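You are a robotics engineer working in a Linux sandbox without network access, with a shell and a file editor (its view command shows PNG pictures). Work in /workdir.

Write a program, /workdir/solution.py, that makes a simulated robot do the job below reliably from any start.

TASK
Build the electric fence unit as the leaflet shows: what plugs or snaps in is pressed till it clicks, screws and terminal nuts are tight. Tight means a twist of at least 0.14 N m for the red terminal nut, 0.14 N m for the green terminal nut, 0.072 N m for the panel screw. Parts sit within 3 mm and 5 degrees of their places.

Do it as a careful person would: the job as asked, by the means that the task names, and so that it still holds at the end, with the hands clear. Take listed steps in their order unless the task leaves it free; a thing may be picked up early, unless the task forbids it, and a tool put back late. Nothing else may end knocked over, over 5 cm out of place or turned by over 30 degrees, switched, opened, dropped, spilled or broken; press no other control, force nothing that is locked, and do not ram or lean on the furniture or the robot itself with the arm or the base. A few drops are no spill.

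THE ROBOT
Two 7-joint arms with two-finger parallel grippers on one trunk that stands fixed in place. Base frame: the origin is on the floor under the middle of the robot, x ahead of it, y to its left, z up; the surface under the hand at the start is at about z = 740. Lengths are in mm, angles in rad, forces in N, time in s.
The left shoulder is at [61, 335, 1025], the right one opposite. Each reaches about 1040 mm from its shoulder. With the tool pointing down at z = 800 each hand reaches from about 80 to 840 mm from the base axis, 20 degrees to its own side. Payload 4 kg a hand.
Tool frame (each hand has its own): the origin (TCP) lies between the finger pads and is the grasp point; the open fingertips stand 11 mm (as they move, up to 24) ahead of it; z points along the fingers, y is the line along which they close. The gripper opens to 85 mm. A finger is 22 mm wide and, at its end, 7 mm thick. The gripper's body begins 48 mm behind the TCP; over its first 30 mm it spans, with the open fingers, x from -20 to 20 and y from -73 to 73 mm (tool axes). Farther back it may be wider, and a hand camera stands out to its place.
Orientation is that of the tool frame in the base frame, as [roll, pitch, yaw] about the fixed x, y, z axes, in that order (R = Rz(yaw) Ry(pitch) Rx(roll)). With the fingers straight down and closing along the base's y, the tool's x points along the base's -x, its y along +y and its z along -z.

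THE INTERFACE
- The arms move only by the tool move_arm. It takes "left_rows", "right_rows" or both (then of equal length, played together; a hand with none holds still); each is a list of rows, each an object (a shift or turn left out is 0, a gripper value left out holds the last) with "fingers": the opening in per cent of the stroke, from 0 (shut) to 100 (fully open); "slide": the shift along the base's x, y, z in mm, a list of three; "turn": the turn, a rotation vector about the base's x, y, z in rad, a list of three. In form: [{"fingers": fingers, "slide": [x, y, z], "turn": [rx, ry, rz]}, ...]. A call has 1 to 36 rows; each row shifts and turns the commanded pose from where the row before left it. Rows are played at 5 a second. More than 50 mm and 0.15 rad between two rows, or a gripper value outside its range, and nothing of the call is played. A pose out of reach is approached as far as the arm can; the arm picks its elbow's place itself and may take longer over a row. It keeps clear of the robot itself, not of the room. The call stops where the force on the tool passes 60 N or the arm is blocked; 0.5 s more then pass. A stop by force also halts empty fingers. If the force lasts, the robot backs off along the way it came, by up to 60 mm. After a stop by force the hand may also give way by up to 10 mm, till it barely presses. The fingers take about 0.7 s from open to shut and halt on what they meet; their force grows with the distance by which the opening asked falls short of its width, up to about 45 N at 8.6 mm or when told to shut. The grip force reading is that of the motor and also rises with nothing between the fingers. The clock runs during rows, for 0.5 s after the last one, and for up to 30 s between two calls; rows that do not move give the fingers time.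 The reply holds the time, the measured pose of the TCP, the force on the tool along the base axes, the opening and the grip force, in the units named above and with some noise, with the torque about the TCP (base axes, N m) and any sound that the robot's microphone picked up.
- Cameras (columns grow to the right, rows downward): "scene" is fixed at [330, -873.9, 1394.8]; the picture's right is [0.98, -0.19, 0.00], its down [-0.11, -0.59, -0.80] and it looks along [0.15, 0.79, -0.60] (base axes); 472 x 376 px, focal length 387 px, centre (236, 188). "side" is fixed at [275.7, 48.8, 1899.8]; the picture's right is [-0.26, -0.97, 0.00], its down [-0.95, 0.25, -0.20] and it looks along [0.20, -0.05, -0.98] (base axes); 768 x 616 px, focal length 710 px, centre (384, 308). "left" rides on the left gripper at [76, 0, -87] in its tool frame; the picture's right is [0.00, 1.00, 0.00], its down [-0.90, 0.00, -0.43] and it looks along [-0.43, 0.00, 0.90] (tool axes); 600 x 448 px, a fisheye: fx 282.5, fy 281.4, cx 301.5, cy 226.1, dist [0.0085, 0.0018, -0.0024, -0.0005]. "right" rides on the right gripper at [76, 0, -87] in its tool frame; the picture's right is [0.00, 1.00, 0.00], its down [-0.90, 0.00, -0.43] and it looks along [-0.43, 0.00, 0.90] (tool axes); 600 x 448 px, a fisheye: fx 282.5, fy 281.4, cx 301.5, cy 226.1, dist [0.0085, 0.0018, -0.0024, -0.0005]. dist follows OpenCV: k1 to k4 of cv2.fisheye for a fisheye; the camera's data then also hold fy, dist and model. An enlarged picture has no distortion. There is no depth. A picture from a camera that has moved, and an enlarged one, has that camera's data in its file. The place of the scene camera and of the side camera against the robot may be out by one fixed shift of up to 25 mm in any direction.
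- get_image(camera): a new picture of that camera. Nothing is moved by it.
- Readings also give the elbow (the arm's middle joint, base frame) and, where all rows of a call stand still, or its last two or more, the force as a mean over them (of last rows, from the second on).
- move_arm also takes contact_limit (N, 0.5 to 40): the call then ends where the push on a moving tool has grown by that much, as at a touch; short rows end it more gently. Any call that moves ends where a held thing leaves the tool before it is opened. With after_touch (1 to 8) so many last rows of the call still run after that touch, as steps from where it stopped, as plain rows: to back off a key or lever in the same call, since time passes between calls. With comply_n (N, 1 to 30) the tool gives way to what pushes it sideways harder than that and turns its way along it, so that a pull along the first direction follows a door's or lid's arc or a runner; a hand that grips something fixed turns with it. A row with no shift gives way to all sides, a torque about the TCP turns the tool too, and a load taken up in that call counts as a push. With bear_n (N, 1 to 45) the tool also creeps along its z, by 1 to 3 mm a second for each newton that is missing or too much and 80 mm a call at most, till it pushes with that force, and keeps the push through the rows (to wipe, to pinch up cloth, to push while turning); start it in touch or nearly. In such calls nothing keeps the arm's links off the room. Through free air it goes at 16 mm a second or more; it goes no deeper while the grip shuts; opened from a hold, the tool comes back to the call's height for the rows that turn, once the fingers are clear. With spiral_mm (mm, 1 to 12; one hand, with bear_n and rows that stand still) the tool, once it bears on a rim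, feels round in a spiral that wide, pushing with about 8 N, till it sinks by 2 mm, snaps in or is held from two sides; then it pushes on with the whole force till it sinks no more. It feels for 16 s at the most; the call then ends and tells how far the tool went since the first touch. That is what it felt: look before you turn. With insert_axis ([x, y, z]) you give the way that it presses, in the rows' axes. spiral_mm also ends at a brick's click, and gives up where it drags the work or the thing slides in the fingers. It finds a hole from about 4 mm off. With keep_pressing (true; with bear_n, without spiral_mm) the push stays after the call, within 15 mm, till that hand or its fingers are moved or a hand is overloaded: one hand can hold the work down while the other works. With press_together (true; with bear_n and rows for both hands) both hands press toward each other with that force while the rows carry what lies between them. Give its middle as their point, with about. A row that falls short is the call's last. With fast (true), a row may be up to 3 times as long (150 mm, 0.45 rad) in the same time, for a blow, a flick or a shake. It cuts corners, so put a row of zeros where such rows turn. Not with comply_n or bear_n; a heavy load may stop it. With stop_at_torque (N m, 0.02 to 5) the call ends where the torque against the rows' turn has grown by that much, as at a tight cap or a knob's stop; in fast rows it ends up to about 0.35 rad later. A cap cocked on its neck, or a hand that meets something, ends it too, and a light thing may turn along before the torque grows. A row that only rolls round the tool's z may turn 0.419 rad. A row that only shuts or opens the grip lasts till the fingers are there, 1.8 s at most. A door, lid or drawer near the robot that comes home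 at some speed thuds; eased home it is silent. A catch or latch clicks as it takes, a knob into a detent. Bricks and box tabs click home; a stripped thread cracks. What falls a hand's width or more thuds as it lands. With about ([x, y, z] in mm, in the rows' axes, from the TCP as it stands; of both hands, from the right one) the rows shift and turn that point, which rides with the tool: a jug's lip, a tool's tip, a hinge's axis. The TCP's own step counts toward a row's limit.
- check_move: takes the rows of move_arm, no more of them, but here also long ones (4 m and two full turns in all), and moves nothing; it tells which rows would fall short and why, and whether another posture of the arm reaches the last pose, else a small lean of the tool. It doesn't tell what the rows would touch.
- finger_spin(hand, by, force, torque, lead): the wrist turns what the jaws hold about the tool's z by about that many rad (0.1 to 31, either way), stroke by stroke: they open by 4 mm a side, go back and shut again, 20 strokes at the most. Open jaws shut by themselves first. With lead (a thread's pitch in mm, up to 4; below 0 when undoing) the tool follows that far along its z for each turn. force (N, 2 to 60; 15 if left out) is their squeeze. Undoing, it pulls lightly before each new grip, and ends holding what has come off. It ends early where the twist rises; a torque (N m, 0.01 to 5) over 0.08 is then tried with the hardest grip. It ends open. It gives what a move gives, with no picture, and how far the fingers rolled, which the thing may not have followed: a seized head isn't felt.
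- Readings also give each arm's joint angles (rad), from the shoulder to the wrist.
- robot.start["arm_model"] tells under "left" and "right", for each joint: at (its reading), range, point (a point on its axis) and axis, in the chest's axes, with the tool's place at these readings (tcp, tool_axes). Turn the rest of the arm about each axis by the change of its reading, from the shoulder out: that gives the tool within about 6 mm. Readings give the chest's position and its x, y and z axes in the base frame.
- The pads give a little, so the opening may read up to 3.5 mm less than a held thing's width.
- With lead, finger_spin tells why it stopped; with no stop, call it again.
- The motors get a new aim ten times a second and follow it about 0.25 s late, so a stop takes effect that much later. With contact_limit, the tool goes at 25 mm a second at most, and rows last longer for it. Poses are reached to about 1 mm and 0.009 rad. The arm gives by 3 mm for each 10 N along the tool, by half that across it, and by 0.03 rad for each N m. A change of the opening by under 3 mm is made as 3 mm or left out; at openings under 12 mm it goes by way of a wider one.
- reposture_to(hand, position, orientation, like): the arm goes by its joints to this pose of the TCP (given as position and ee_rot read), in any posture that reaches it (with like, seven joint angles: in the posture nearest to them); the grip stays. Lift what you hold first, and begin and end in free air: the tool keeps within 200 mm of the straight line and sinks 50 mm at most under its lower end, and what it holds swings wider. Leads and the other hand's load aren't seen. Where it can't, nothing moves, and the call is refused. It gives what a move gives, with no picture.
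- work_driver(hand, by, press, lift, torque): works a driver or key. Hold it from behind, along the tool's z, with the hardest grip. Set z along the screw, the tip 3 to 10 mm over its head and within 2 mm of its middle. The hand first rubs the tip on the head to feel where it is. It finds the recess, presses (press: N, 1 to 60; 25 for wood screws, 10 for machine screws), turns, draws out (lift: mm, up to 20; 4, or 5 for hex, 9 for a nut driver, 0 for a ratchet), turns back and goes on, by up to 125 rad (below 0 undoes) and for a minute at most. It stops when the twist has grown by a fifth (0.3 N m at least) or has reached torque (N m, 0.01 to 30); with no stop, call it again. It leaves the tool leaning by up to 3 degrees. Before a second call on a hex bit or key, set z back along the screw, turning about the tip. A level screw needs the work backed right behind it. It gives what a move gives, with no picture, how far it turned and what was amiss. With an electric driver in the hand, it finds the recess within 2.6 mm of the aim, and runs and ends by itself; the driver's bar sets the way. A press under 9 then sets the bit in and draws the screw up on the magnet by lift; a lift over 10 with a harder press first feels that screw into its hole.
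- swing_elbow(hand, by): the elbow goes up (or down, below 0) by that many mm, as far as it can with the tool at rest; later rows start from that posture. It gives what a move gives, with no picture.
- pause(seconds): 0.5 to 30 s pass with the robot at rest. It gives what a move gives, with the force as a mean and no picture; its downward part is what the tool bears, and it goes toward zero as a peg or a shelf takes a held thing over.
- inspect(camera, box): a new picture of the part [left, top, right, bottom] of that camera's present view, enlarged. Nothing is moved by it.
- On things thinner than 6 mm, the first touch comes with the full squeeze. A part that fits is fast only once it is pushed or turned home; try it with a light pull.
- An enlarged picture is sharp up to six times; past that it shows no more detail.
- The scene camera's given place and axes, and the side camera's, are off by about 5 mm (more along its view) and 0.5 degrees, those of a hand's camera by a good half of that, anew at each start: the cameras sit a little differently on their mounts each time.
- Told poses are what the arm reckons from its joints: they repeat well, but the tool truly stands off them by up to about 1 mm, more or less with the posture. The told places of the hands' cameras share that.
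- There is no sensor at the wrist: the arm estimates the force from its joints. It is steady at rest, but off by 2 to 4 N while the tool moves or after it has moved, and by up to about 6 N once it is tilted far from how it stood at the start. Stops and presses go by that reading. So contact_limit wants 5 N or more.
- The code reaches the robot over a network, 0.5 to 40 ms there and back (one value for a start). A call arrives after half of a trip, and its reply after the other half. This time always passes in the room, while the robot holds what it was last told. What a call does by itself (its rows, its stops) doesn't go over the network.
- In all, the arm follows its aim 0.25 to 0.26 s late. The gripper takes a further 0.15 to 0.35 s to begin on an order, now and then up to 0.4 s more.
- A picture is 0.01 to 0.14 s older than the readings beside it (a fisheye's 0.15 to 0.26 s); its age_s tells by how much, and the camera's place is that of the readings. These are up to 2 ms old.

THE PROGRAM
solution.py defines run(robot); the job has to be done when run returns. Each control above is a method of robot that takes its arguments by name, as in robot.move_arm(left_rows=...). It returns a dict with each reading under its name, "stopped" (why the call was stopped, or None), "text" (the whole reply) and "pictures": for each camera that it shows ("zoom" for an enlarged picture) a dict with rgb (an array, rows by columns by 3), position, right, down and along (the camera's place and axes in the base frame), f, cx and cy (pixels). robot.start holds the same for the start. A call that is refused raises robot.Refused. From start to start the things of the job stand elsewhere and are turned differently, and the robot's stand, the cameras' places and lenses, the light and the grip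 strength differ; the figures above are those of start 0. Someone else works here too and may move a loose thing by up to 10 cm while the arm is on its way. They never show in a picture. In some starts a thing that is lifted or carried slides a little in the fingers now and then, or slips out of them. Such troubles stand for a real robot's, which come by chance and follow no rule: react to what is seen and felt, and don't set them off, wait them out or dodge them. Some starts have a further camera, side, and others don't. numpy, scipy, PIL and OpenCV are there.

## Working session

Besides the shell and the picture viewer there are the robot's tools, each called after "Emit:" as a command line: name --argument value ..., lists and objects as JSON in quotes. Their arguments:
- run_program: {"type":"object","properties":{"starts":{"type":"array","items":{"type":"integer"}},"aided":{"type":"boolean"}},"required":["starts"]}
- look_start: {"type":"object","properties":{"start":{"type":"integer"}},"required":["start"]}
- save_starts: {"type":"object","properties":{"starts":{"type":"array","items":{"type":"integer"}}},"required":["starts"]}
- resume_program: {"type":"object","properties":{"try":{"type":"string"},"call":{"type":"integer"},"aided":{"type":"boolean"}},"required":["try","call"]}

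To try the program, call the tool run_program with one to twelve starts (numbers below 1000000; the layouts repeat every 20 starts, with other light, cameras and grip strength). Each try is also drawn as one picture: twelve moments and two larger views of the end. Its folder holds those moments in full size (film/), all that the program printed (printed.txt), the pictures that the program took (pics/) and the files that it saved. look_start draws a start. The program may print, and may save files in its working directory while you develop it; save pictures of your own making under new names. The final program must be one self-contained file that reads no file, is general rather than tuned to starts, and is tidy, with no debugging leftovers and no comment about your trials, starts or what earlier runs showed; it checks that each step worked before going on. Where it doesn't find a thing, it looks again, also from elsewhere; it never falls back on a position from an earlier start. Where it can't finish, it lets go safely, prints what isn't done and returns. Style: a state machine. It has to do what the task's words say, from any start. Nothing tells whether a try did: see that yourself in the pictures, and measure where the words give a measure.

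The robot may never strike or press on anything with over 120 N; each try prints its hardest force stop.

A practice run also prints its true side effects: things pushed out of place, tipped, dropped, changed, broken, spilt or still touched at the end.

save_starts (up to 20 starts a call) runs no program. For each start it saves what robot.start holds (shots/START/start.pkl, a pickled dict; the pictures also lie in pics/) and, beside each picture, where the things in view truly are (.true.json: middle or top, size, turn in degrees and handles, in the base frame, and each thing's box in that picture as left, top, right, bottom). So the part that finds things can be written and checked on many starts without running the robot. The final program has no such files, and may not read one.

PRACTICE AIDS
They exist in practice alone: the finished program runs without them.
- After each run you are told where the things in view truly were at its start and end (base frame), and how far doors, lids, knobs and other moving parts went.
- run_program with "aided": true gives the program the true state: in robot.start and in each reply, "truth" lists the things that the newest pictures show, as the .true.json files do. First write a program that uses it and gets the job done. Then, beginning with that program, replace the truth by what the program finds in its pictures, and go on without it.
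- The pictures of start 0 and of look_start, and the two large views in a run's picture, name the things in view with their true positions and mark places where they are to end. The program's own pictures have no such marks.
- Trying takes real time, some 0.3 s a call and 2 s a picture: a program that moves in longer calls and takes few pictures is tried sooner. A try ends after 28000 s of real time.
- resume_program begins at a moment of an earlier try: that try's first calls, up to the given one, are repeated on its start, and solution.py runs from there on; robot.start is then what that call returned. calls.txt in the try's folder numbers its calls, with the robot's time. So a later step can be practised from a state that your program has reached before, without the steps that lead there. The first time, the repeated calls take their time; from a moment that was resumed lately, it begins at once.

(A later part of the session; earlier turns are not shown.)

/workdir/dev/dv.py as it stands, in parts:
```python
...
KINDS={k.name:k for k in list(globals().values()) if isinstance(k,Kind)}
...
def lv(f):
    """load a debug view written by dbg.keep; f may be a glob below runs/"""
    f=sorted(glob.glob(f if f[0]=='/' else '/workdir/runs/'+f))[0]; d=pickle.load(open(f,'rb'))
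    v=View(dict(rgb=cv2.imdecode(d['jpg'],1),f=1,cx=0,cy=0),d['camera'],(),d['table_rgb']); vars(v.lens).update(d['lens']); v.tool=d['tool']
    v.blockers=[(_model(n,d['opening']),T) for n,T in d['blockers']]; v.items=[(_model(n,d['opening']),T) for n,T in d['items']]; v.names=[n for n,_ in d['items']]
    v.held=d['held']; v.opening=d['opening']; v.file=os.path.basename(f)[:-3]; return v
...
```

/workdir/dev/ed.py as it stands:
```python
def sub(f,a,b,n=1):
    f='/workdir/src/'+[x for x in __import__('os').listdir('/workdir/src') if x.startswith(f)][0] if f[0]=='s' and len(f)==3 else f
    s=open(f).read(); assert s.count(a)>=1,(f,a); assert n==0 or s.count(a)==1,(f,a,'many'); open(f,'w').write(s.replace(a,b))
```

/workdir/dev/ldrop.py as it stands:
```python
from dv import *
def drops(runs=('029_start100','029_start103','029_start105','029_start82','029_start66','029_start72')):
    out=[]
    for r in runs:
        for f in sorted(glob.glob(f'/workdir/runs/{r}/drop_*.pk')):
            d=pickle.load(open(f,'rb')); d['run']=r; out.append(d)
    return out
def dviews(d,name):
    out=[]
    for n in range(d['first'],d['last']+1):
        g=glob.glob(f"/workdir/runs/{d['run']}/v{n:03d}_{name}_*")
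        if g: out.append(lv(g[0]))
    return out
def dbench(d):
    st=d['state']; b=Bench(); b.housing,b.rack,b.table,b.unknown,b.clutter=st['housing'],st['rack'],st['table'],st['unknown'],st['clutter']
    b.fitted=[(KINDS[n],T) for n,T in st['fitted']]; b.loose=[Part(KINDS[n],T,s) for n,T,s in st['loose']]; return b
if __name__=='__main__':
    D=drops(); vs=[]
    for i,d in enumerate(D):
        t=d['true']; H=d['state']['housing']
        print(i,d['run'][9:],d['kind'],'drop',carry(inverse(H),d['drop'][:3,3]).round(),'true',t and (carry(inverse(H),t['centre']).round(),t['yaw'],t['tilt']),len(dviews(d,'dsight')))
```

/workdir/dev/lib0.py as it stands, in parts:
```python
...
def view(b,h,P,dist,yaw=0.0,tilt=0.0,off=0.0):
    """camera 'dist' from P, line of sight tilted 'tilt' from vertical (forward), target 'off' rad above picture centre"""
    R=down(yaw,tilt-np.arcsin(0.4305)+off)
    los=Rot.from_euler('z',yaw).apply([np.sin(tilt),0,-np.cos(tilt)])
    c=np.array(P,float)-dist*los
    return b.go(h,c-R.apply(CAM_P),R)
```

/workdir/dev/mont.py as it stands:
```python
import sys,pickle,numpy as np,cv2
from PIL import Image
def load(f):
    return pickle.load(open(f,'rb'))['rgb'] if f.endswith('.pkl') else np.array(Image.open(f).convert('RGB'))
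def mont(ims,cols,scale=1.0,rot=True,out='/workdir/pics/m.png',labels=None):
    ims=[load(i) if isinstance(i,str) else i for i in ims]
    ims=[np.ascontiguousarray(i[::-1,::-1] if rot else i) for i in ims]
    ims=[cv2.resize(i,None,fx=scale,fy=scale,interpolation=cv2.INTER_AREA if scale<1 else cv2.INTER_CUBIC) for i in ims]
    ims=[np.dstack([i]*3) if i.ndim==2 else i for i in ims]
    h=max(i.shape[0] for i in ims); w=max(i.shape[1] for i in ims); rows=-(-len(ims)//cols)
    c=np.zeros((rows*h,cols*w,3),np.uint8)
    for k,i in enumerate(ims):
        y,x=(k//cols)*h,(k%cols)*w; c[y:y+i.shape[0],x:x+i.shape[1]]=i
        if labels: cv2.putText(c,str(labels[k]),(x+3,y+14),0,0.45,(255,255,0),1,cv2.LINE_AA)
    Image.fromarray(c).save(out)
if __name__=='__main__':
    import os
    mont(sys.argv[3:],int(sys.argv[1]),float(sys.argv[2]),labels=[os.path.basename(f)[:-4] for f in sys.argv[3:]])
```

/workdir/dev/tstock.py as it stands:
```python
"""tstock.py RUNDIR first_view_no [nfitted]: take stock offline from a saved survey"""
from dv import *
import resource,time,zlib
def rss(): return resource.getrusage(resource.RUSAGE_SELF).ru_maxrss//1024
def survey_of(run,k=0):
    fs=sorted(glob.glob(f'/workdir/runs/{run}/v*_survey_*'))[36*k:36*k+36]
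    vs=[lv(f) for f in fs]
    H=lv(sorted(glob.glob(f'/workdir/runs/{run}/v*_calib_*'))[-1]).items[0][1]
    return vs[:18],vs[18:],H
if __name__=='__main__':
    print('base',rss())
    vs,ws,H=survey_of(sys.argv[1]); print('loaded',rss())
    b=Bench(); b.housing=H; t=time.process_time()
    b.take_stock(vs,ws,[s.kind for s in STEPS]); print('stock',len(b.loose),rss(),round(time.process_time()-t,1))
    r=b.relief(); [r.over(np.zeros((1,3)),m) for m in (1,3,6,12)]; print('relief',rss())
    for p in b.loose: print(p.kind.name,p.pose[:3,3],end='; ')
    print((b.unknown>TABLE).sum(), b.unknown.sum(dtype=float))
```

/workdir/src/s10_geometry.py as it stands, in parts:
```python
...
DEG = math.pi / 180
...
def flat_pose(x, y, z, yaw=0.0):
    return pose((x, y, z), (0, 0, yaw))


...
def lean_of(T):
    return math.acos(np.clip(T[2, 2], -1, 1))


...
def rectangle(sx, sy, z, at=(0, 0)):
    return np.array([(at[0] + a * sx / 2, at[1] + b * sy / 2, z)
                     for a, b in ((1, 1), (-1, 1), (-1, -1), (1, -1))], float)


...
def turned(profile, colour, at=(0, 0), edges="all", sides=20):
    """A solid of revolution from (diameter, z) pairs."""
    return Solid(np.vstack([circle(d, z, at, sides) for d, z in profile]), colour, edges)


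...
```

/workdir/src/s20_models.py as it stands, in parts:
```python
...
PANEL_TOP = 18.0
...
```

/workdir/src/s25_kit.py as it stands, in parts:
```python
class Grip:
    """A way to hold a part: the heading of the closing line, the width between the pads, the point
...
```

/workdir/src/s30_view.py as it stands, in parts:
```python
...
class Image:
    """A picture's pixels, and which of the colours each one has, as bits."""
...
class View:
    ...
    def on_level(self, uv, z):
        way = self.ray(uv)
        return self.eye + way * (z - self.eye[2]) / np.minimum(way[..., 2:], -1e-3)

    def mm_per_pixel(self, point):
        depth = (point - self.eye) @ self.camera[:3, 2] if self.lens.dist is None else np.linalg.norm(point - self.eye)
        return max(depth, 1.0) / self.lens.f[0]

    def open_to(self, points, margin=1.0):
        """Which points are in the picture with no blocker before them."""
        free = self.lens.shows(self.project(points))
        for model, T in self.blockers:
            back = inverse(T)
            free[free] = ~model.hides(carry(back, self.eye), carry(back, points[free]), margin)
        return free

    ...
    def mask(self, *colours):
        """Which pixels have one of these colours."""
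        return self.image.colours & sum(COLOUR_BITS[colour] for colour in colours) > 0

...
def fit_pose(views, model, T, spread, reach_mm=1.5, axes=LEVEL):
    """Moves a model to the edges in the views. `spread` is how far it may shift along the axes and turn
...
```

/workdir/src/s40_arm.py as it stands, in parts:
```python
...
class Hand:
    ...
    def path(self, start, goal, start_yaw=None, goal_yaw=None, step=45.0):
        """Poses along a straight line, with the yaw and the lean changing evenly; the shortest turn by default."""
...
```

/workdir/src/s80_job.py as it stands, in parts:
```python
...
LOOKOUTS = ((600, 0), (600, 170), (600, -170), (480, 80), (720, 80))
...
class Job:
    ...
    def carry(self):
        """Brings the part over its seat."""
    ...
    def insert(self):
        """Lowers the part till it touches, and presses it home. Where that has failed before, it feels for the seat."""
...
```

```bash
cd /workdir && cat dev/dv.py dev/lst.py dev/tplan.py dev/lg dev/ed.py; ls runs; df -h . | tail -1
```

```text
"""dev loader: exec the src modules, plus drawing helpers"""
import glob,pickle,sys,os
sys.path.insert(0,'/workdir/dev')
for f in sorted(glob.glob('/workdir/src/s*.py')):
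    exec(compile(open(f).read(),f,'exec'),globals())
from mont import mont
View.rgb=property(lambda v:v.image.rgb)
np.set_printoptions(precision=2,suppress=True,linewidth=200)
_a=0.445
MOUNT0=np.eye(4); MOUNT0[:3,:3]=np.array([[0,1,0],[-np.cos(_a),0,-np.sin(_a)],[-np.sin(_a),0,np.cos(_a)]]).T; MOUNT0[:3,3]=(76.3,0,-87.4)
def told(p):
    T=np.eye(4); T[:3,:3]=Rotation.from_matrix(np.stack([p['right'],p['down'],p['along']],1)).as_matrix(); T[:3,3]=p['position']; return T
def draw(view,items,up=1,gamma=0.8,crop=None):
    im=(255*(view.rgb/255.)**gamma).astype(np.uint8)
    if up!=1: im=cv2.resize(im,None,fx=up,fy=up,interpolation=cv2.INTER_CUBIC)
    allu=[]
    for model,T in items:
        o=Outline(view,model,T,3.0/up*1.5)
        for u in o.uv:
            q=np.round((u+0.5)*up-0.5).astype(int); im[q[1],q[0]]=(255,0,255)
        allu.append((o.uv+.5)*up)
    if crop is not None and len(np.vstack(allu)):
        u=np.vstack(allu); c=(u.min(0)+u.max(0))/2; x,y=np.clip(c-crop/2,0,np.array(im.shape[1::-1])-crop).astype(int); im=im[y:y+crop,x:x+crop]
    return im
def mount(pos,rv):
    M=pose(turn=np.array(rv)/1000)@MOUNT0; M[:3,3]=pos; return M
M0={'right':mount((75.7,0.8,-88.2),(-2.97,1.84,1.56)),'left':mount((75.6,0,-87.9),(-1.8,1.7,1.7))}
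def v6(n,h):
    p=pickle.load(open(f'/workdir/runs/006_start0/{n}.pkl','rb')); tool=told(p)@inverse(MOUNT0)
    tool[:3,3]-={'right':(-.35,-.4,.3),'left':(-.75,-.8,-.45)}[h]
    return View(p,tool@M0[h])
def ortho_grid(v,T,hx,hy,z,res,step):
    X,Y=np.meshgrid(np.arange(hx,-hx,-res),np.arange(hy,-hy,-res),indexing='ij')
    im=sample(v.rgb,v.project(carry(T,np.stack([X,Y,0*X+z],-1)))).astype(np.uint8).copy()
    for a in np.arange(-(hx//step)*step,hx,step):
        r=min(int((hx-a)/res),len(im)-1); im[r,::5]=(255,0,255); cv2.putText(im,f'{a:g}',(0,r),0,0.35,(0,0,255))
    for a in np.arange(-(hy//step)*step,hy,step):
        c=min(int((hy-a)/res),im.shape[1]-1); im[::5,c]=(255,0,255); cv2.putText(im,f'{a:g}',(c,10),0,0.35,(0,0,255))
    return im
def ldpk(f):
    rgb,lens,cam,tool,Ts=pickle.load(open(f if f[0]=='/' else '/workdir/runs/'+f+'.pk','rb'))
    v=View(dict(rgb=rgb,f=1,cx=0,cy=0),cam); vars(v.lens).update(lens); v.tool=tool; v.Ts=Ts; return v
def draw2(view,items,gamma=0.8,col=(255,0,255)):
    im=(255*(view.rgb/255.)**gamma).astype(np.uint8)
    for m,T in items:
        for u in np.round(Outline(view,m,T,6).uv).astype(int): im[u[1]:u[1]+2,u[0]:u[0]+2]=col
    return im
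def truth(s):
    import json
    out={}
    for f in glob.glob(f'/workdir/shots/{s%20}/pics/*.true.json'):
        d=json.load(open(f))
        for t in d['things']: out[(t['name'],*t['centre'])]=t
    return list(out.values())
def housing_of(s):
    t=[t for t in truth(s) if t['name'].endswith('fuse')][0]
    return flat_pose(t['centre'][0]+175,t['centre'][1]+(225 if t['name'][0]=='r' else 265),740)
def ldvw(f):
    d=pickle.load(open(f if f[0]=='/' else '/workdir/runs/'+f+'.vw','rb'))
    rgb=cv2.imdecode(d['png'],1); t=table_colour(rgb)
    v=View(dict(rgb=rgb,f=1,cx=0,cy=0),d['camera'],(),TABLE_RGB if t is None else t); vars(v.lens).update(d['lens']); v.tool=d['tool']; v.handname=d['hand']; v.extra=d
    v.blockers=[(gripper_model(d['opening'],False),v.tool)]
    return v

PAL={'table':(0,70,50),'wood':(110,80,40),'metal':(120,120,200),'white':(200,200,200),'grey':(255,255,255),'black':(0,0,0),'red':(255,0,0),'gold':(150,150,0),'orange':(255,120,0),'amber':(255,190,0),'yellow':(255,255,0),'green':(0,255,0),'blue':(0,80,255)}
def classes(v):
    im=np.zeros_like(v.rgb); im[:]=(255,0,255)
    for k in ('wood','metal','white','grey','black','table','red','gold','orange','amber','yellow','green','blue'): im[v.mask(k)]=PAL[k]
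    return im

KINDS={k.name:k for k in list(globals().values()) if isinstance(k,Kind)}
def _model(n,opening): return KINDS[n].model if n in KINDS else RACK if n=='rack' else EMPTY_HOUSING if n=='empty' else gripper_model(round(opening),False)
def lv(f):
    """load a debug view written by dbg.keep; f may be a glob below runs/"""
    f=sorted(glob.glob(f if f[0]=='/' else '/workdir/runs/'+f))[0]; d=pickle.load(open(f,'rb'))
    v=View(dict(rgb=cv2.imdecode(d['jpg'],1),f=1,cx=0,cy=0),d['camera'],(),d['table_rgb']); vars(v.lens).update(d['lens']); v.tool=d['tool']
    v.blockers=[(_model(n,d['opening']),T) for n,T in d['blockers']]; v.items=[(_model(n,d['opening']),T) for n,T in d['items']]; v.names=[n for n,_ in d['items']]
    v.held=d['held']; v.opening=d['opening']; v.file=os.path.basename(f)[:-3]; return v
def show(files,cols=3,size=420,overlay=True,out='/workdir/pics/m.png'):
    import PIL.Image
    ims=[]
    for f in files:
        v=lv(f) if isinstance(f,str) else f
        im=draw2(v,v.items if overlay else []); s=size/max(im.shape[:2]); im=cv2.resize(im,None,fx=s,fy=s,interpolation=cv2.INTER_AREA)
        c=np.zeros((size,size,3),np.uint8); c[:im.shape[0],:im.shape[1]]=im; cv2.putText(c,getattr(v,'file',''),(2,12),0,0.45,(255,255,0)); ims.append(c)
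    while len(ims)%cols: ims.append(0*ims[0])
    PIL.Image.fromarray(np.vstack([np.hstack(ims[i:i+cols]) for i in range(0,len(ims),cols)])).save(out)
def debug(fn=print):
    """enable the '#D note' lines of s50..s70 in this module"""
    import re
    globals()['note']=fn
    for f in ('s50_find','s60_bench','s70_plan'):
        exec(compile(re.sub(r'(?m)^( *)#D ',r'\1',open(f'/workdir/src/{f}.py').read()),f,'exec'),globals())
from tplan import *
import zlib
def lstate(f):
    st=pickle.loads(zlib.decompress(open(sorted(glob.glob('/workdir/runs/'+f))[0],'rb').read()))
    b=Bench(); b.housing,b.rack,b.table,b.unknown=st['housing'],st['rack'],st['table'],st['unknown']; b.clutter=st.get('clutter',b.unknown>TABLE)
    b.fitted=[(KINDS[n],T) for n,T in st['fitted']]; b.loose=[Part(KINDS[n],T,s) for n,T,s in st['loose']]; return b
from dv import *
import time
K=KINDS
def fake(name):
    h=Hand.__new__(Hand); h.name=name; h.side=1 if name=='left' else -1; h.shoulder=np.array([61,335*h.side,1025.]); h.mount=NOMINAL_MOUNT; return h
hands=[fake('right'),fake('left')]
def load(s):
    H,loose,rack,table,unk=pickle.load(open(f'/workdir/dev/found{s}.pk','rb'))
    b=Bench(); b.housing=H; b.loose=[Part(K[n],T,True) for n,T in loose]; b.rack=rack; b.table=table; b.unknown=unk; return b
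def lean(T): return round(np.linalg.norm(yaw_and_lean(T)[1])/DEG)
def chain(b,part,st):
    out=[]
    for _ in range(4):
        for tier,(c,th) in enumerate(((1,False),(.6,False),(.6,True),(0,True))):
            pl=Planner(hands,b,part,c,th); p=next(pl.plans(st,lambda p:0),None)
            if p: break
        if p is None: return out+[f'NONE({len(pl.takes)},{len(pl.seat_holds(st))})'],99
        out.append('*'*tier+f'{p.hand.name[0]}{p.cost:.0f}:{lean(p.start@p.grasp.tool)}/{lean(p.goal@p.grasp.tool)}'+('' if p.step.parent else f'>{lean_of(p.goal)/DEG:.0f}'))
        if p.step.parent: return out,p.cost+10*(len(out)>1)
        part.pose=p.goal
        if 1.95<lean_of(p.goal)<2.2: return out+['tumble'],50
    return out+['LOOP'],99
def plan_all(b,fall=None,rng=None):
    out=[]
    for st in STEPS:
        t=time.time(); parent=b.pose_of(st.parent)
        part=min((p for p in b.loose if p.kind is st.kind),key=lambda p:np.linalg.norm(p.pose[:3,3]-carry(parent,st.seat[:3,3])))
        if fall is None:
            c,cost=chain(b,part,st)
            if cost>8 or '*' in c[0]: out.append(f'{st.kind.name[:5]}:'+','.join(c))
        elif st.kind.name in fall:
            spots=[s for s,r in b.free_spots(b.relief(part),st.kind.size.max()/2+15) if np.linalg.norm(s-part.middle[:2])<160]
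            for rest in st.kind.rests[1:]:
                t=time.time(); T=flat_pose(0,0,0,rng.uniform(0,6.28))@rest; part.pose=shifted(T,(*spots[rng.integers(len(spots))],0)-carry(T,st.kind.model.middle)*(1,1,0))
                c,cost=chain(b,part,st); print(f'   {st.kind.name} tilt {lean_of(rest)/DEG:.0f}',*c,f'[{time.time()-t:.0f}s]',flush=True)
        if st.snaps:
            top=carry(parent@st.seat,st.kind.model.high[2]*UP)
            if not pushing_poses(hands,b.relief(part),top): out.append('nopush:'+st.kind.name)
        b.loose.remove(part); b.fitted.append((st.kind,b.seat_of(st.parent)@st.seat))
    print(' '.join(out),flush=True)
if __name__=='__main__':
  fall=sys.argv[1].split(',') if not sys.argv[1].isdigit() else None
  for s in map(int,sys.argv[1+bool(fall):]):
    b=load(s); print(s,b.housing[:2,3].round(),end=' '); plan_all(b,fall and [n for n in K if any(f in n for f in fall)],np.random.default_rng(s))
def upto(b,n):
    for st in STEPS[:n]:
        seat=carry(b.pose_of(st.parent),st.seat[:3,3])
        b.loose.remove(min((p for p in b.loose if p.kind is st.kind),key=lambda p:np.linalg.norm(p.pose[:3,3]-seat))); b.fitted.append((st.kind,b.seat_of(st.parent)@st.seat))
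def picture(b,part=None,out='/workdir/pics/m.png',c=None,half=150):
    import PIL.Image
    r=b.relief(); h=np.clip((r.widened[0]/10-TABLE)*4,0,255).astype(np.uint8); im=np.dstack([h,h,h]); u=(b.unknown>TABLE).repeat(CELL,0).repeat(CELL,1); im[u,2]=0; im[u,0]=np.maximum(im[u,0],100)
    if part is not None:
        i,j=(part.middle[:2]-MAP_CORNER).astype(int); cv2.circle(im,(j,i),18,(0,255,0)); im=im[i-half:i+half,j-half:j+half]
    return im[::-1,::-1]
def why(b,part,r,n=5,grasps=None):
    rows=[]; kind=part.kind
    for g in grasps or top_grasps(kind):
        for turn in kind.turns:
            tool=part.pose@turn@g.tool; ok=[h.name[0] for h in hands if h.can_take(tool) and h.can_take(shifted(tool,20*UP))]
            if not ok or abs(tool[2,1])>0.1: continue
            p,k=gripper_points(g.width+OPEN_TO_TAKE); w=carry(tool,p)-np.where(k,1,.4)[:,None]*UP
            r.over(w,1); i,j=np.round(w[:,:2]-MAP_CORNER).astype(int).T; e=r.widened[1][i,j]/10-w[:,2]
            rows.append((e.max(),f'w{g.width} lean{yaw_and_lean(tool)[1]/DEG} yaw{yaw_and_lean(tool)[0]/DEG:.0f} {ok} hit{e.max():.1f} tool{p[e.argmax()]} at{w[e.argmax()]-(*part.middle[:2],TABLE)}'))
    for x in sorted(rows)[:n]: print('   ',x[1])
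#!/bin/bash
# lg RUN t0 t1 [all]: log lines between two sim times
python3 - "$@" <<'PY'
import sys,re
r,t0,t1=sys.argv[1],float(sys.argv[2]),float(sys.argv[3]); al=len(sys.argv)>4
t=0
for l in open(f'/workdir/runs/{r}/log.txt'):
    m=re.match(r'\s*~?([\d.]+) ',l)
    if m: t=float(m.group(1))
    if t0<=t<=t1 and (al or not l.startswith('      ~')): print(re.sub(r"'truth': \[.*\]\}\]",'',l.rstrip())[:210])
PY
def sub(f,a,b,n=1):
    f='/workdir/src/'+[x for x in __import__('os').listdir('/workdir/src') if x.startswith(f)][0] if f[0]=='s' and len(f)==3 else f
    s=open(f).read(); assert s.count(a)>=1,(f,a); assert n==0 or s.count(a)==1,(f,a,'many'); open(f,'w').write(s.replace(a,b))
002_start1
003_start0
004_start0
005_start0
006_start0
007_start0
007_start1
008_start0
009_start0
010_start0
011_start0
012_start0
013_start0
014_start0
015_start0
016_start0
017_start0
018_start0
019_start0
020_start20
020_start26
021_start21
021_start22
021_start23
021_start24
021_start25
021_start27
021_start28
021_start29
021_start30
022_start20
023_start0
024_start20
024_start23
024_start30
025_start31
025_start32
025_start33
025_start34
025_start35
025_start36
025_start37
025_start38
025_start39
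025_start41
025_start42
025_start44
026_start46
026_start47
026_start48
026_start49
026_start51
026_start52
026_start57
026_start58
026_start61
026_start62
027_start58
028_start66
028_start68
028_start69
028_start71
028_start72
028_start74
028_start77
028_start78
028_start81
028_start82
029_start100
029_start103
029_start104
029_start105
029_start107
029_start119
029_start66
029_start72
029_start74
029_start82
/dev/vda        252G  6.4G   75G   8% /
```

```bash
cd /workdir && cp -r src old/src_1750 && python3 - <<'E'
import sys; sys.path.insert(0,'dev')
from ed import sub
sub('s30','"wood": [(15, 43, 0.17, 0.58, 0.15, 9)],','"wood": [(15, 43, 0.17, 0.58, 0.15, 9), (43, 54, 0.17, 0.4, 0.15, 9)],')
sub('s30','/ 2 - 0.185) < 0.1)','/ 2 - 0.17) < 0.1)')
sub('s50','''                best = max(best, fit_pose(chosen, model, T, (4, 4, 4, 0.01, 0.01, 0.02), 3.0), key=lambda fit: fit[1])
''','''                T, share = fit_pose(chosen, model, T, (4, 4, 4, 0.01, 0.01, 0.02), 3.0)
                shown = np.any([view.open_to(carry(T, rectangle(*size, z))) for view in views], 0).mean()
                best = max(best, (T, share * shown), key=lambda fit: fit[1])
''')
sub('s80','''                if share > 0.45:
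                    self.bench.housing = flat''','''                if share > (0.4 if place == LOOKOUTS[-1] else 0.6):
                    self.bench.housing = flat''')
sub('s40','self.tangled |= np.abs(joints[:5:2]).max() > 2.3 or "at its end"','self.tangled |= np.abs(joints[:5:2]).max() > 2.3 or joints[1] < -0.3 or "at its end"')
sub('s25','ROCKER_GRIPS = [Grip(X, 24, 16.5, (2.5, 1.5, 0.5)), Grip(Y, 18, 16.5, (2.5, 1.5, 0.5))]','ROCKER_GRIPS = [Grip(X, 24, 16.5, (3.6, 2.6)), Grip(Y, 18, 16.5, (3.6, 2.6))]')
sub('s25','flat_pose(*at, PANEL_TOP - 13), 13, 30, steepest=15, snaps=True)','flat_pose(*at, PANEL_TOP - 13), 13, 30, (1.5, 3), 15, snaps=True)')
sub('s20','''turned([(13.8, 16), (13.8, 16.8)], "grey")])''','''turned([(13.8, 16), (13.8, 16.8)], "grey"),
                  turned([(6, -0.05), (6, 1)], "black", sides=12)])''')
sub('s25','if tilt > 0.9 and length','if tilt > 0.5 and length')
E
cd dev && python3 ldrop.py && python3 -c "
from dv import *
for k in KINDS.values(): print(k.name,[round(lean_of(r)/DEG) for r in k.rests],k.size)"
```

```text
0 100 red nut drop [ 50. -30. 122.] true None 0
1 100 black rocker drop [-53.  33. 100.] true (array([-52.,   3.,  95.]), -56.0, 79) 3
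2 100 knob drop [-54. -46. 119.] true None 0
3 100 screw drop [  -1. -109.  104.] true (array([   4., -106.,   90.]), 72.0, 67) 3
4 100 black rocker drop [-40. -57. 117.] true (array([ -35., -111.,   95.]), -107.0, 79) 3
5 100 lamp drop [-53. -96. 100.] true None 0
6 100 green nut drop [ 49. -85. 122.] true None 0
7 100 screw drop [  1. -69. 129.] true (array([ -20., -103.,   95.]), 179.0, 21) 3
8 100 black rocker drop [-52.  62. 115.] true (array([-47.,  61.,  95.]), -159.0, 79) 3
9 100 display drop [-28. -23. 130.] true (array([-29., -35., 100.]), 108.0, 75) 3
10 100 red rocker drop [-53.  91. 126.] true (array([-54.,  91.,  95.]), 114.0, 82) 3
11 103 green nut drop [ 48. -86. 119.] true None 0
12 103 red rocker drop [-53.  94. 126.] true (array([-24.,  63.,  95.]), 93.0, 79) 3
13 103 black rocker drop [-52.   2. 100.] true (array([-52.,  -1.,  95.]), -90.0, 20) 3
14 103 knob drop [-50. -45. 119.] true None 0
15 103 black rocker drop [-47. -52. 116.] true (array([  -6., -103.,   99.]), 57.0, 180) 3
16 103 screw drop [  -0. -107.  104.] true None 0
17 103 display drop [  28. -104.  117.] true (array([  27., -189.,   10.]), -80.0, 180) 3
18 103 black rocker drop [-50.  33. 112.] true (array([-52.,  28.,  93.]), 90.0, 49) 3
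19 103 red nut drop [ 50. -28. 121.] true None 0
20 103 screw drop [ -0. 108. 104.] true (array([-18.,  89.,  90.]), -78.0, 78) 3
21 103 lamp drop [-54. -93.  99.] true (array([-47., -99.,  95.]), -153.0, 48) 3
22 105 transformer drop [ 39. -72.  94.] true (array([ 38., -56.,  51.]), 97.0, 90) 3
23 105 capacitor drop [ 51. -30.  96.] true (array([ 30., -57.,  91.]), 99.0, 90) 3
24 105 battery drop [36. 79. 95.] true (array([58., 40., 61.]), 32.0, 90) 3
25 105 board drop [-42.  37.  91.] true (array([-43.,  36.,  50.]), -88.0, 8) 3
26 105 siren drop [-41. -69.  92.] true (array([ -9., -38.,  34.]), 4.0, 102) 3
27 82 battery drop [39. 67. 96.] true (array([40., 69., 37.]), 90.0, 0) 3
28 82 board drop [-49.  62.  95.] true (array([-64., 106., 100.]), -75.0, 0) 3
29 82 siren drop [-25. -93.  95.] true (array([-41., -73.,  38.]), 37.0, 126) 3
30 82 panel drop [-2. -0. 98.] true (array([-0.,  0., 94.]), -90.0, 0) 3
31 66 siren drop [-40. -67.  95.] true (array([-43., -81.,  42.]), -80.0, 0) 3
32 66 relay drop [-20. -45.  93.] true (array([ -4., -77.,  23.]), -103.0, 39) 3
33 66 red fuse drop [-54. -11.  97.] true (array([-54., -33.,  13.]), -15.0, 90) 3
34 66 yellow fuse drop [-81. -85.  92.] true (array([-245.,   87., -737.]), -105.0, 90) 0
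35 66 panel drop [ 1. -1. 99.] true (array([ 0., -1., 94.]), -90.0, 0) 3
36 72 red fuse drop [-41.  13.  89.] true (array([-42.,  21.,  40.]), 90.0, 138) 3
37 72 yellow fuse drop [-40.  -7.  93.] true (array([-49., -34.,  13.]), -86.0, 90) 4
38 72 panel drop [ 16. 178.  98.] true (array([ 12., 222.,  67.]), -96.0, 20) 3
housing [0] [198. 268.  83.]
transformer [0, 90, 90, 180] [44.2 50.  54.3]
capacitor [0, 90, 90, 168, 180] [30.2 54.  49.6]
battery [0, 90, 90, 170, 180] [38.2 70.  55.6]
board [0] [ 56.  110.   31.5]
siren [0, 90, 135, 180] [42.15 42.15 36.4 ]
relay [0, 36, 90, 90, 180] [22. 22. 29.]
red fuse [0, 70, 90, 90, 180] [19.  5. 21.]
yellow fuse [0, 70, 90, 90, 180] [19.  5. 21.]
panel [0] [178. 248.  52.]
screw [0, 79, 180] [ 9.21  9.21 16.  ]
red rocker [0, 79, 79, 180] [24.  18.  23.7]
black rocker [0, 79, 79, 180] [24.  18.  23.7]
knob [0, 91, 180] [22.69 22.69 16.85]
lamp [0, 75, 100, 135, 180] [18.15 18.15 25.  ]
display [0, 75, 75, 180] [28.  50.  20.8]
red nut [0, 67, 90, 180] [26.01 26.01 21.  ]
green nut [0, 67, 90, 180] [26.01 26.01 21.  ]
```

```bash
cd /workdir && cat dev/x10.py; cat dev/tfind.py; cat dev/sumlog.py
```

```text
from ldrop import *
D=drops(); idx=list(map(int,sys.argv[2:])); vs=[]
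for i in idx:
    v=dviews(D[i],sys.argv[1])
    if sys.argv[1]=='dsight': v=v[:2]
    else: v=v[:1]
    for x in v: x.file=f'{i} '+x.file; vs.append(x)
show(vs,6 if sys.argv[1]=='dsight' else 4,260 if sys.argv[1]=='dsight' else 390,False)
from dv import *
from tstock import survey_of
import time
MM=pickle.load(open('/workdir/dev/mounts.pk','rb'))
def survey(s):
    """views, wide views, housing"""
    run=[r for r in glob.glob(f'/workdir/runs/02[4-9]_start{s}')+glob.glob(f'/workdir/runs/0[3-9]?_start{s}') if len(glob.glob(r+'/v*_survey_*'))>=36]
    if run:
        vs,ws,H=survey_of(os.path.basename(run[0])); last=TABLE_RGB
        for v in vs+ws:
            t=table_colour(v.rgb); last=last if t is None else t; v.image=Image(v.rgb,last)
        return vs,ws,H
    vs=[ldvw(f) for f in sorted(glob.glob(f'/workdir/runs/02[01]_start{s}/s_*.vw'))]
    for v in vs: v.camera=v.tool@MM[s][v.handname][1]
    return [v for v in vs if v.lens.dist is None],[v for v in vs if v.lens.dist is not None],MM[s]['right'][0]
def regain(vs,level):
    g=level/np.mean([v.image.table_rgb[1]*255 for v in vs]); rng=np.random.default_rng(0)
    for v in vs:
        rgb=np.clip(v.rgb*g+rng.normal(0,2 if g<1 else 0,v.rgb.shape),0,255).astype(np.uint8); t=table_colour(rgb); v.image=Image(rgb,v.image.table_rgb*g if t is None else t)
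if __name__=='__main__':
  level=float(os.environ.get('LEVEL',0)); notes=[]; debug(lambda *a:notes.append(a))
  for s in map(int,sys.argv[1:]):
    vs,ws,H=survey(s); t=time.time(); notes.clear()
    if level: regain(vs+ws,level)
    b=Bench(); b.housing=H; b.take_stock(vs,ws,[st.kind for st in STEPS])
    old=pickle.load(open(f'/workdir/dev/found{s}.pk','rb'))[1] if os.path.exists(f'/workdir/dev/found{s}.pk') else []
    diff=[p.kind.name for p in b.loose if not any(n==p.kind.name and np.linalg.norm(T[:3,3]-p.pose[:3,3])<3 for n,T in old)]
    print(s,len(vs),len(ws),len(b.loose),round(time.time()-t,1),'s missing',[k.name for k in {st.kind for st in STEPS} if sum(p.kind is k for p in b.loose)<sum(st.kind is k for st in STEPS)],'diff',diff if old else '-',
          'low',[(a[1],float(a[-1])) for a in notes if a[0]=='stock' and a[-1]<0.6],'unk',int((b.unknown>TABLE).sum()),flush=True)
    if not level: pickle.dump((H,[(p.kind.name,p.pose) for p in b.loose],b.rack,b.table,b.unknown),open(f'/workdir/dev/found{s}.pk','wb'))
"""sumlog.py RUNDIR: one line per step"""
import sys,re
for run in sys.argv[1:]:
    print('---',run); line=''
    for l in open(f'/workdir/runs/{run}/log.txt'):
        if l.startswith('      ~'): continue
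        l=re.sub(r'\s+',' ',l.strip()).replace('[ ','[').replace(' ]',']'); l=re.sub(r'(\.\d)\d+',r'\1',l); t,_,r=l.partition(' ')
        if r.startswith('== choose'):
            print(line); line=t+' '+re.sub(r' \[real.*','',r[10:])+':'
        elif r.startswith('plan'): line+=' |'+re.sub(r' lean.*| grasp.*','',r[4:]).replace("('via', array(",'via').replace('))','')
        elif r.startswith('in hand'): line+=' H'+re.sub(r' size cue \S+ turn','',r[7:])
        elif r.startswith('touch'): line+=' T'+r[6:].replace(' True','').replace(' False','!')
        elif r.startswith('pressed'): line+=' P'+r[7:]
        elif r.startswith('verify'): line+=' V'+re.sub(r'^verify [a-z ]+','',r)
        elif r.startswith(('SETBACK','SKIP','spin','cannot','blade','push','Traceback','fetch','rest')): line+=' <'+r[:90]+'>'
    print(line)
```

```bash
cd /workdir/dev && python3 x10.py dunit 2 3 7 14 20 25 26 32
```

```text
(no output)
```

View /workdir/pics/m.png

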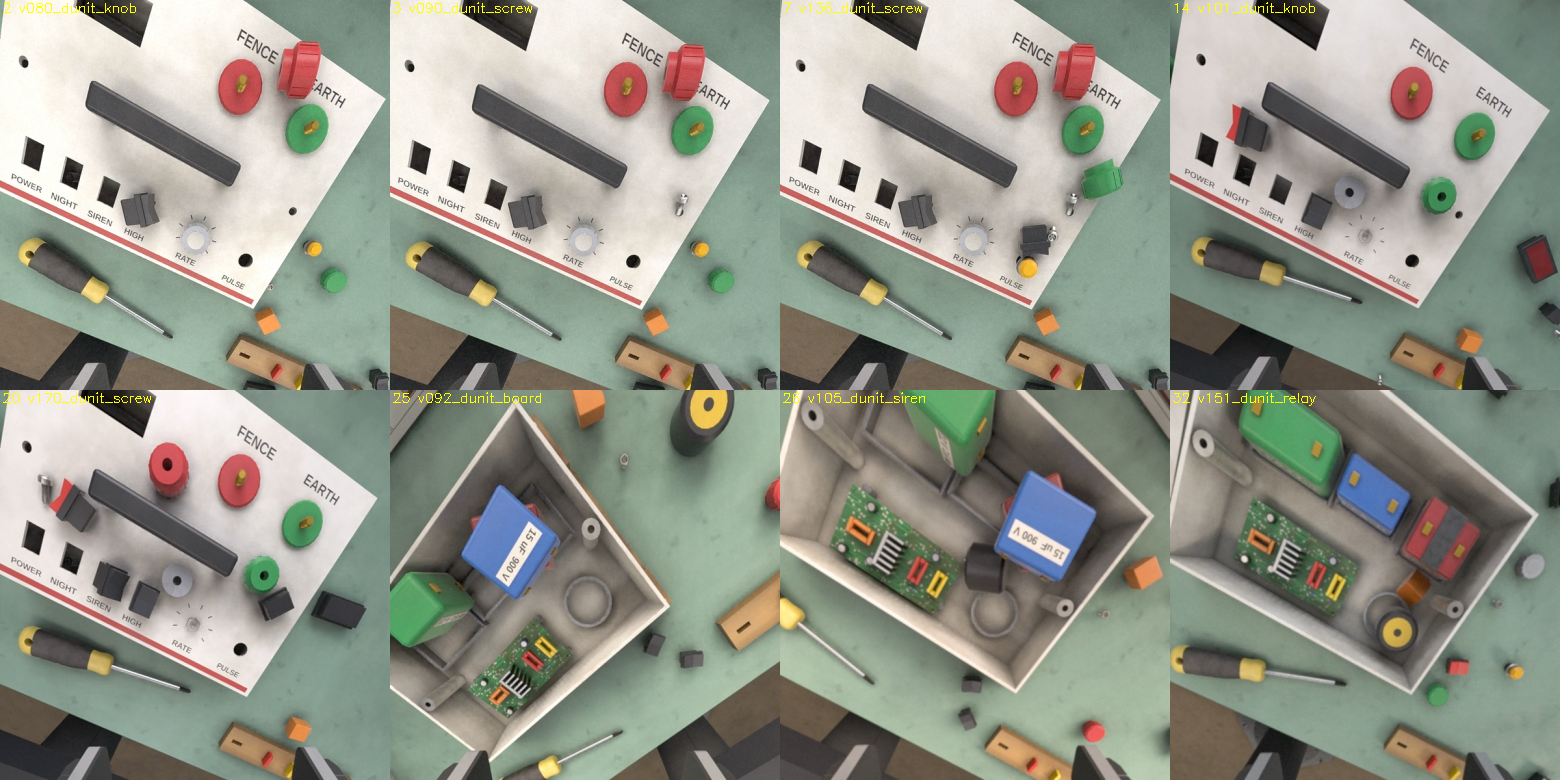

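```bash
cd /workdir/dev && cat > x11.py <<'E'
from ldrop import *
import PIL.Image
D=drops(); ims=[]
for i,name,k in ((2,'dunit',0),(14,'dunit',1),(20,'dunit',2),(20,'dsight',1),(3,'dsight',1),(26,'dunit',0)):
    v=dviews(D[i],name)[k]
    val=cv2.GaussianBlur(v.rgb.max(2).astype(np.float32),(0,0),1.0)
    mm=v.mm_per_pixel(v.on_level(v.lens.centre,826)); n=int(34/mm)|1
    cl=cv2.morphologyEx(val,cv2.MORPH_CLOSE,np.ones((n,n)))
    r=val/cl
    im=np.zeros_like(v.rgb); im[:]=255
    for t,c in ((0.9,(200,255,200)),(0.82,(255,255,0)),(0.75,(255,128,0)),(0.65,(255,0,0)),(0.5,(0,0,0))): im[r<t]=c
    ims+= [cv2.resize(x,(390,390),interpolation=cv2.INTER_AREA) for x in (v.rgb,im)]
    print(v.rgb.shape,mm)
PIL.Image.fromarray(np.vstack([np.hstack(ims[i:i+4]) for i in range(0,len(ims),4)])).save('../pics/m.png')
E
python3 x11.py
```

```text
(600, 600, 3) 0.6288048277354645
(600, 600, 3) 0.6451779603926668
(600, 600, 3) 0.6453614484127176
(600, 600, 3) 0.11649667286345614
(600, 600, 3) 0.10628680521867699
(600, 600, 3) 0.6306805324427638
```

View /workdir/pics/m.png

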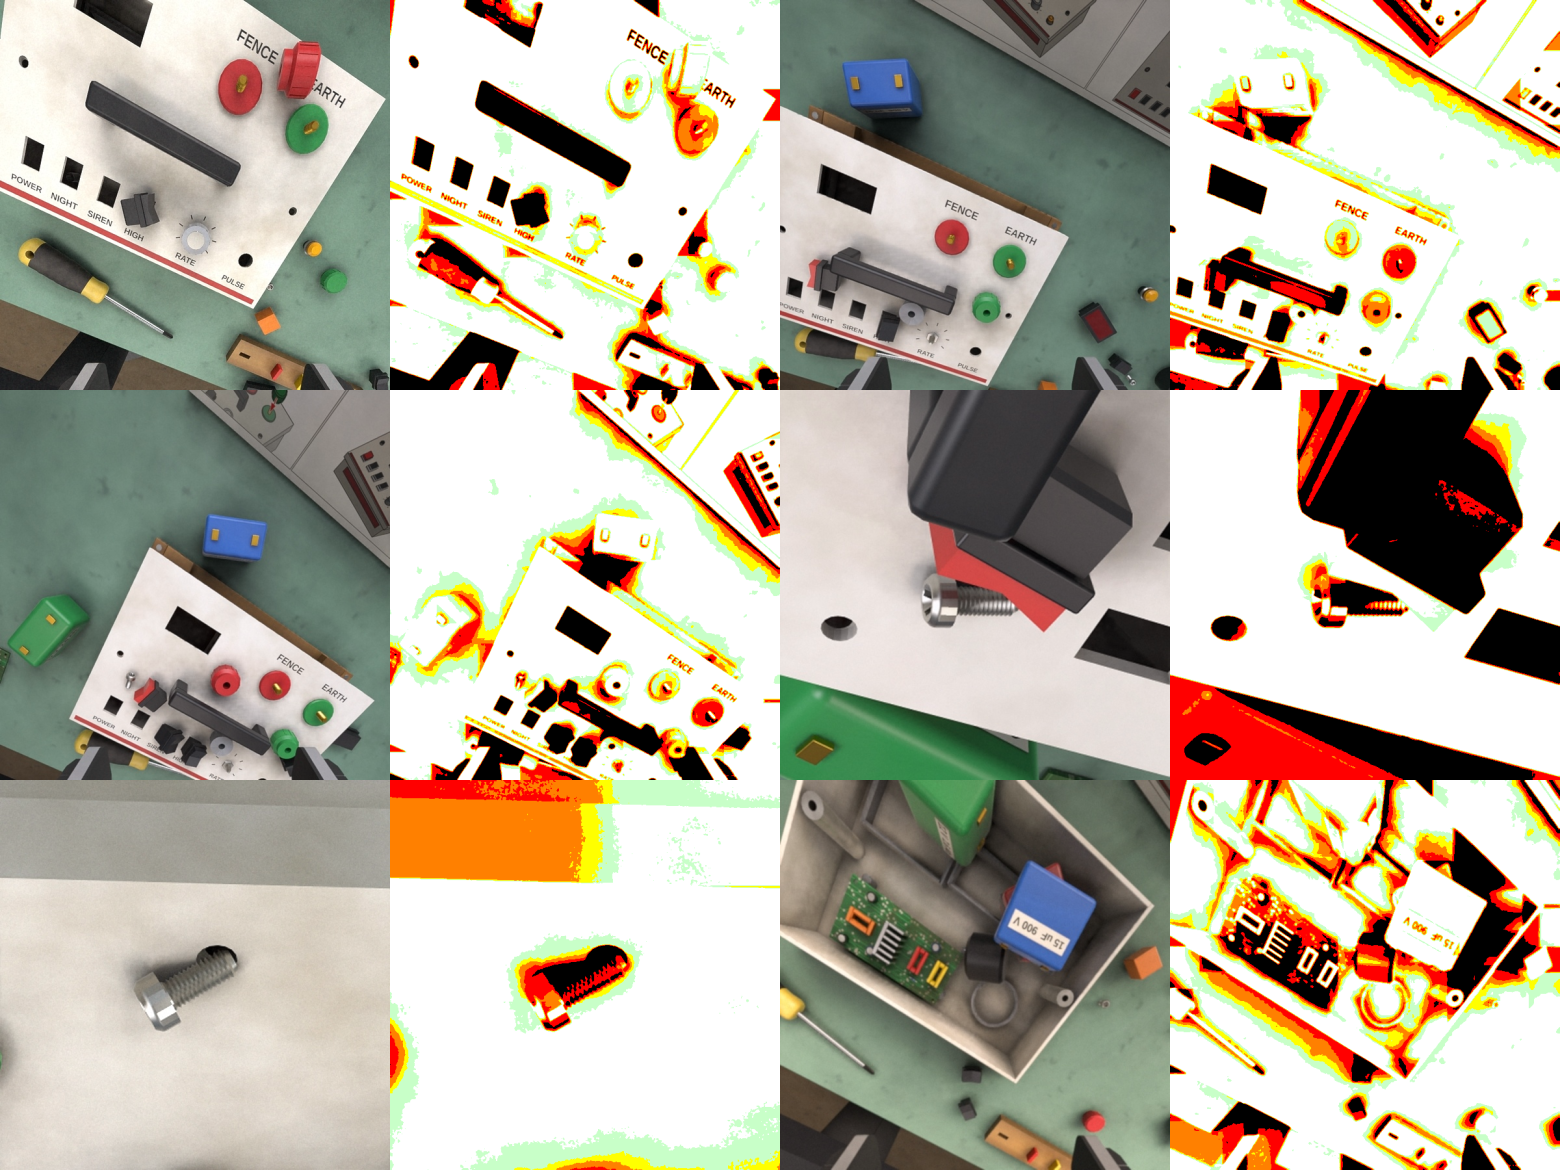

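```bash
cd /workdir/dev && cat > x11.py <<'E'
from ldrop import *
import PIL.Image
D=drops(); ims=[]
vs=[dviews(D[i],name)[k] for i,name,k in ((2,'dunit',0),(14,'dunit',1),(20,'dunit',2),(3,'dsight',1))]
vs+=[lv(sorted(glob.glob(f'/workdir/runs/{r}/v*verify_knob*'))[0]) for r in ('028_start69','028_start71','028_start78','025_start33')]
for v in vs:
    mm=v.mm_per_pixel(v.on_level(v.lens.centre,826)); n=int(34/mm)|1
    soft=cv2.medianBlur(v.rgb,max(int(2.6/mm)|1,3)).astype(np.float32)+4
    val=soft.max(2)
    cl=cv2.morphologyEx(val,cv2.MORPH_CLOSE,np.ones((n,n)))
    r=val/cl
    t=cv2.GaussianBlur(np.log(soft[...,2]/soft[...,0]),(0,0),1/mm); w=v.mask('white')&(r>.9); t=t-np.median(t[w])
    im=np.zeros_like(v.rgb); im[:]=255
    for th,c in ((0.9,(200,255,200)),(0.82,(255,255,0)),(0.75,(255,128,0)),(0.65,(255,0,0)),(0.5,(0,0,0))): im[r<th]=c
    i2=np.zeros_like(v.rgb); i2[:]=255
    for th,c in ((0.02,(200,255,200)),(0.035,(255,255,0)),(0.05,(255,128,0)),(0.07,(255,0,0)),(0.1,(0,0,0))): i2[t>th]=c
    ims+= [cv2.resize(x,(270,270),interpolation=cv2.INTER_AREA) for x in (v.rgb,im,i2)]
PIL.Image.fromarray(np.vstack([np.hstack(ims[i:i+6]) for i in range(0,len(ims),6)])).save('../pics/m.png')
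E
python3 x11.py
```

```text
(no output)
```

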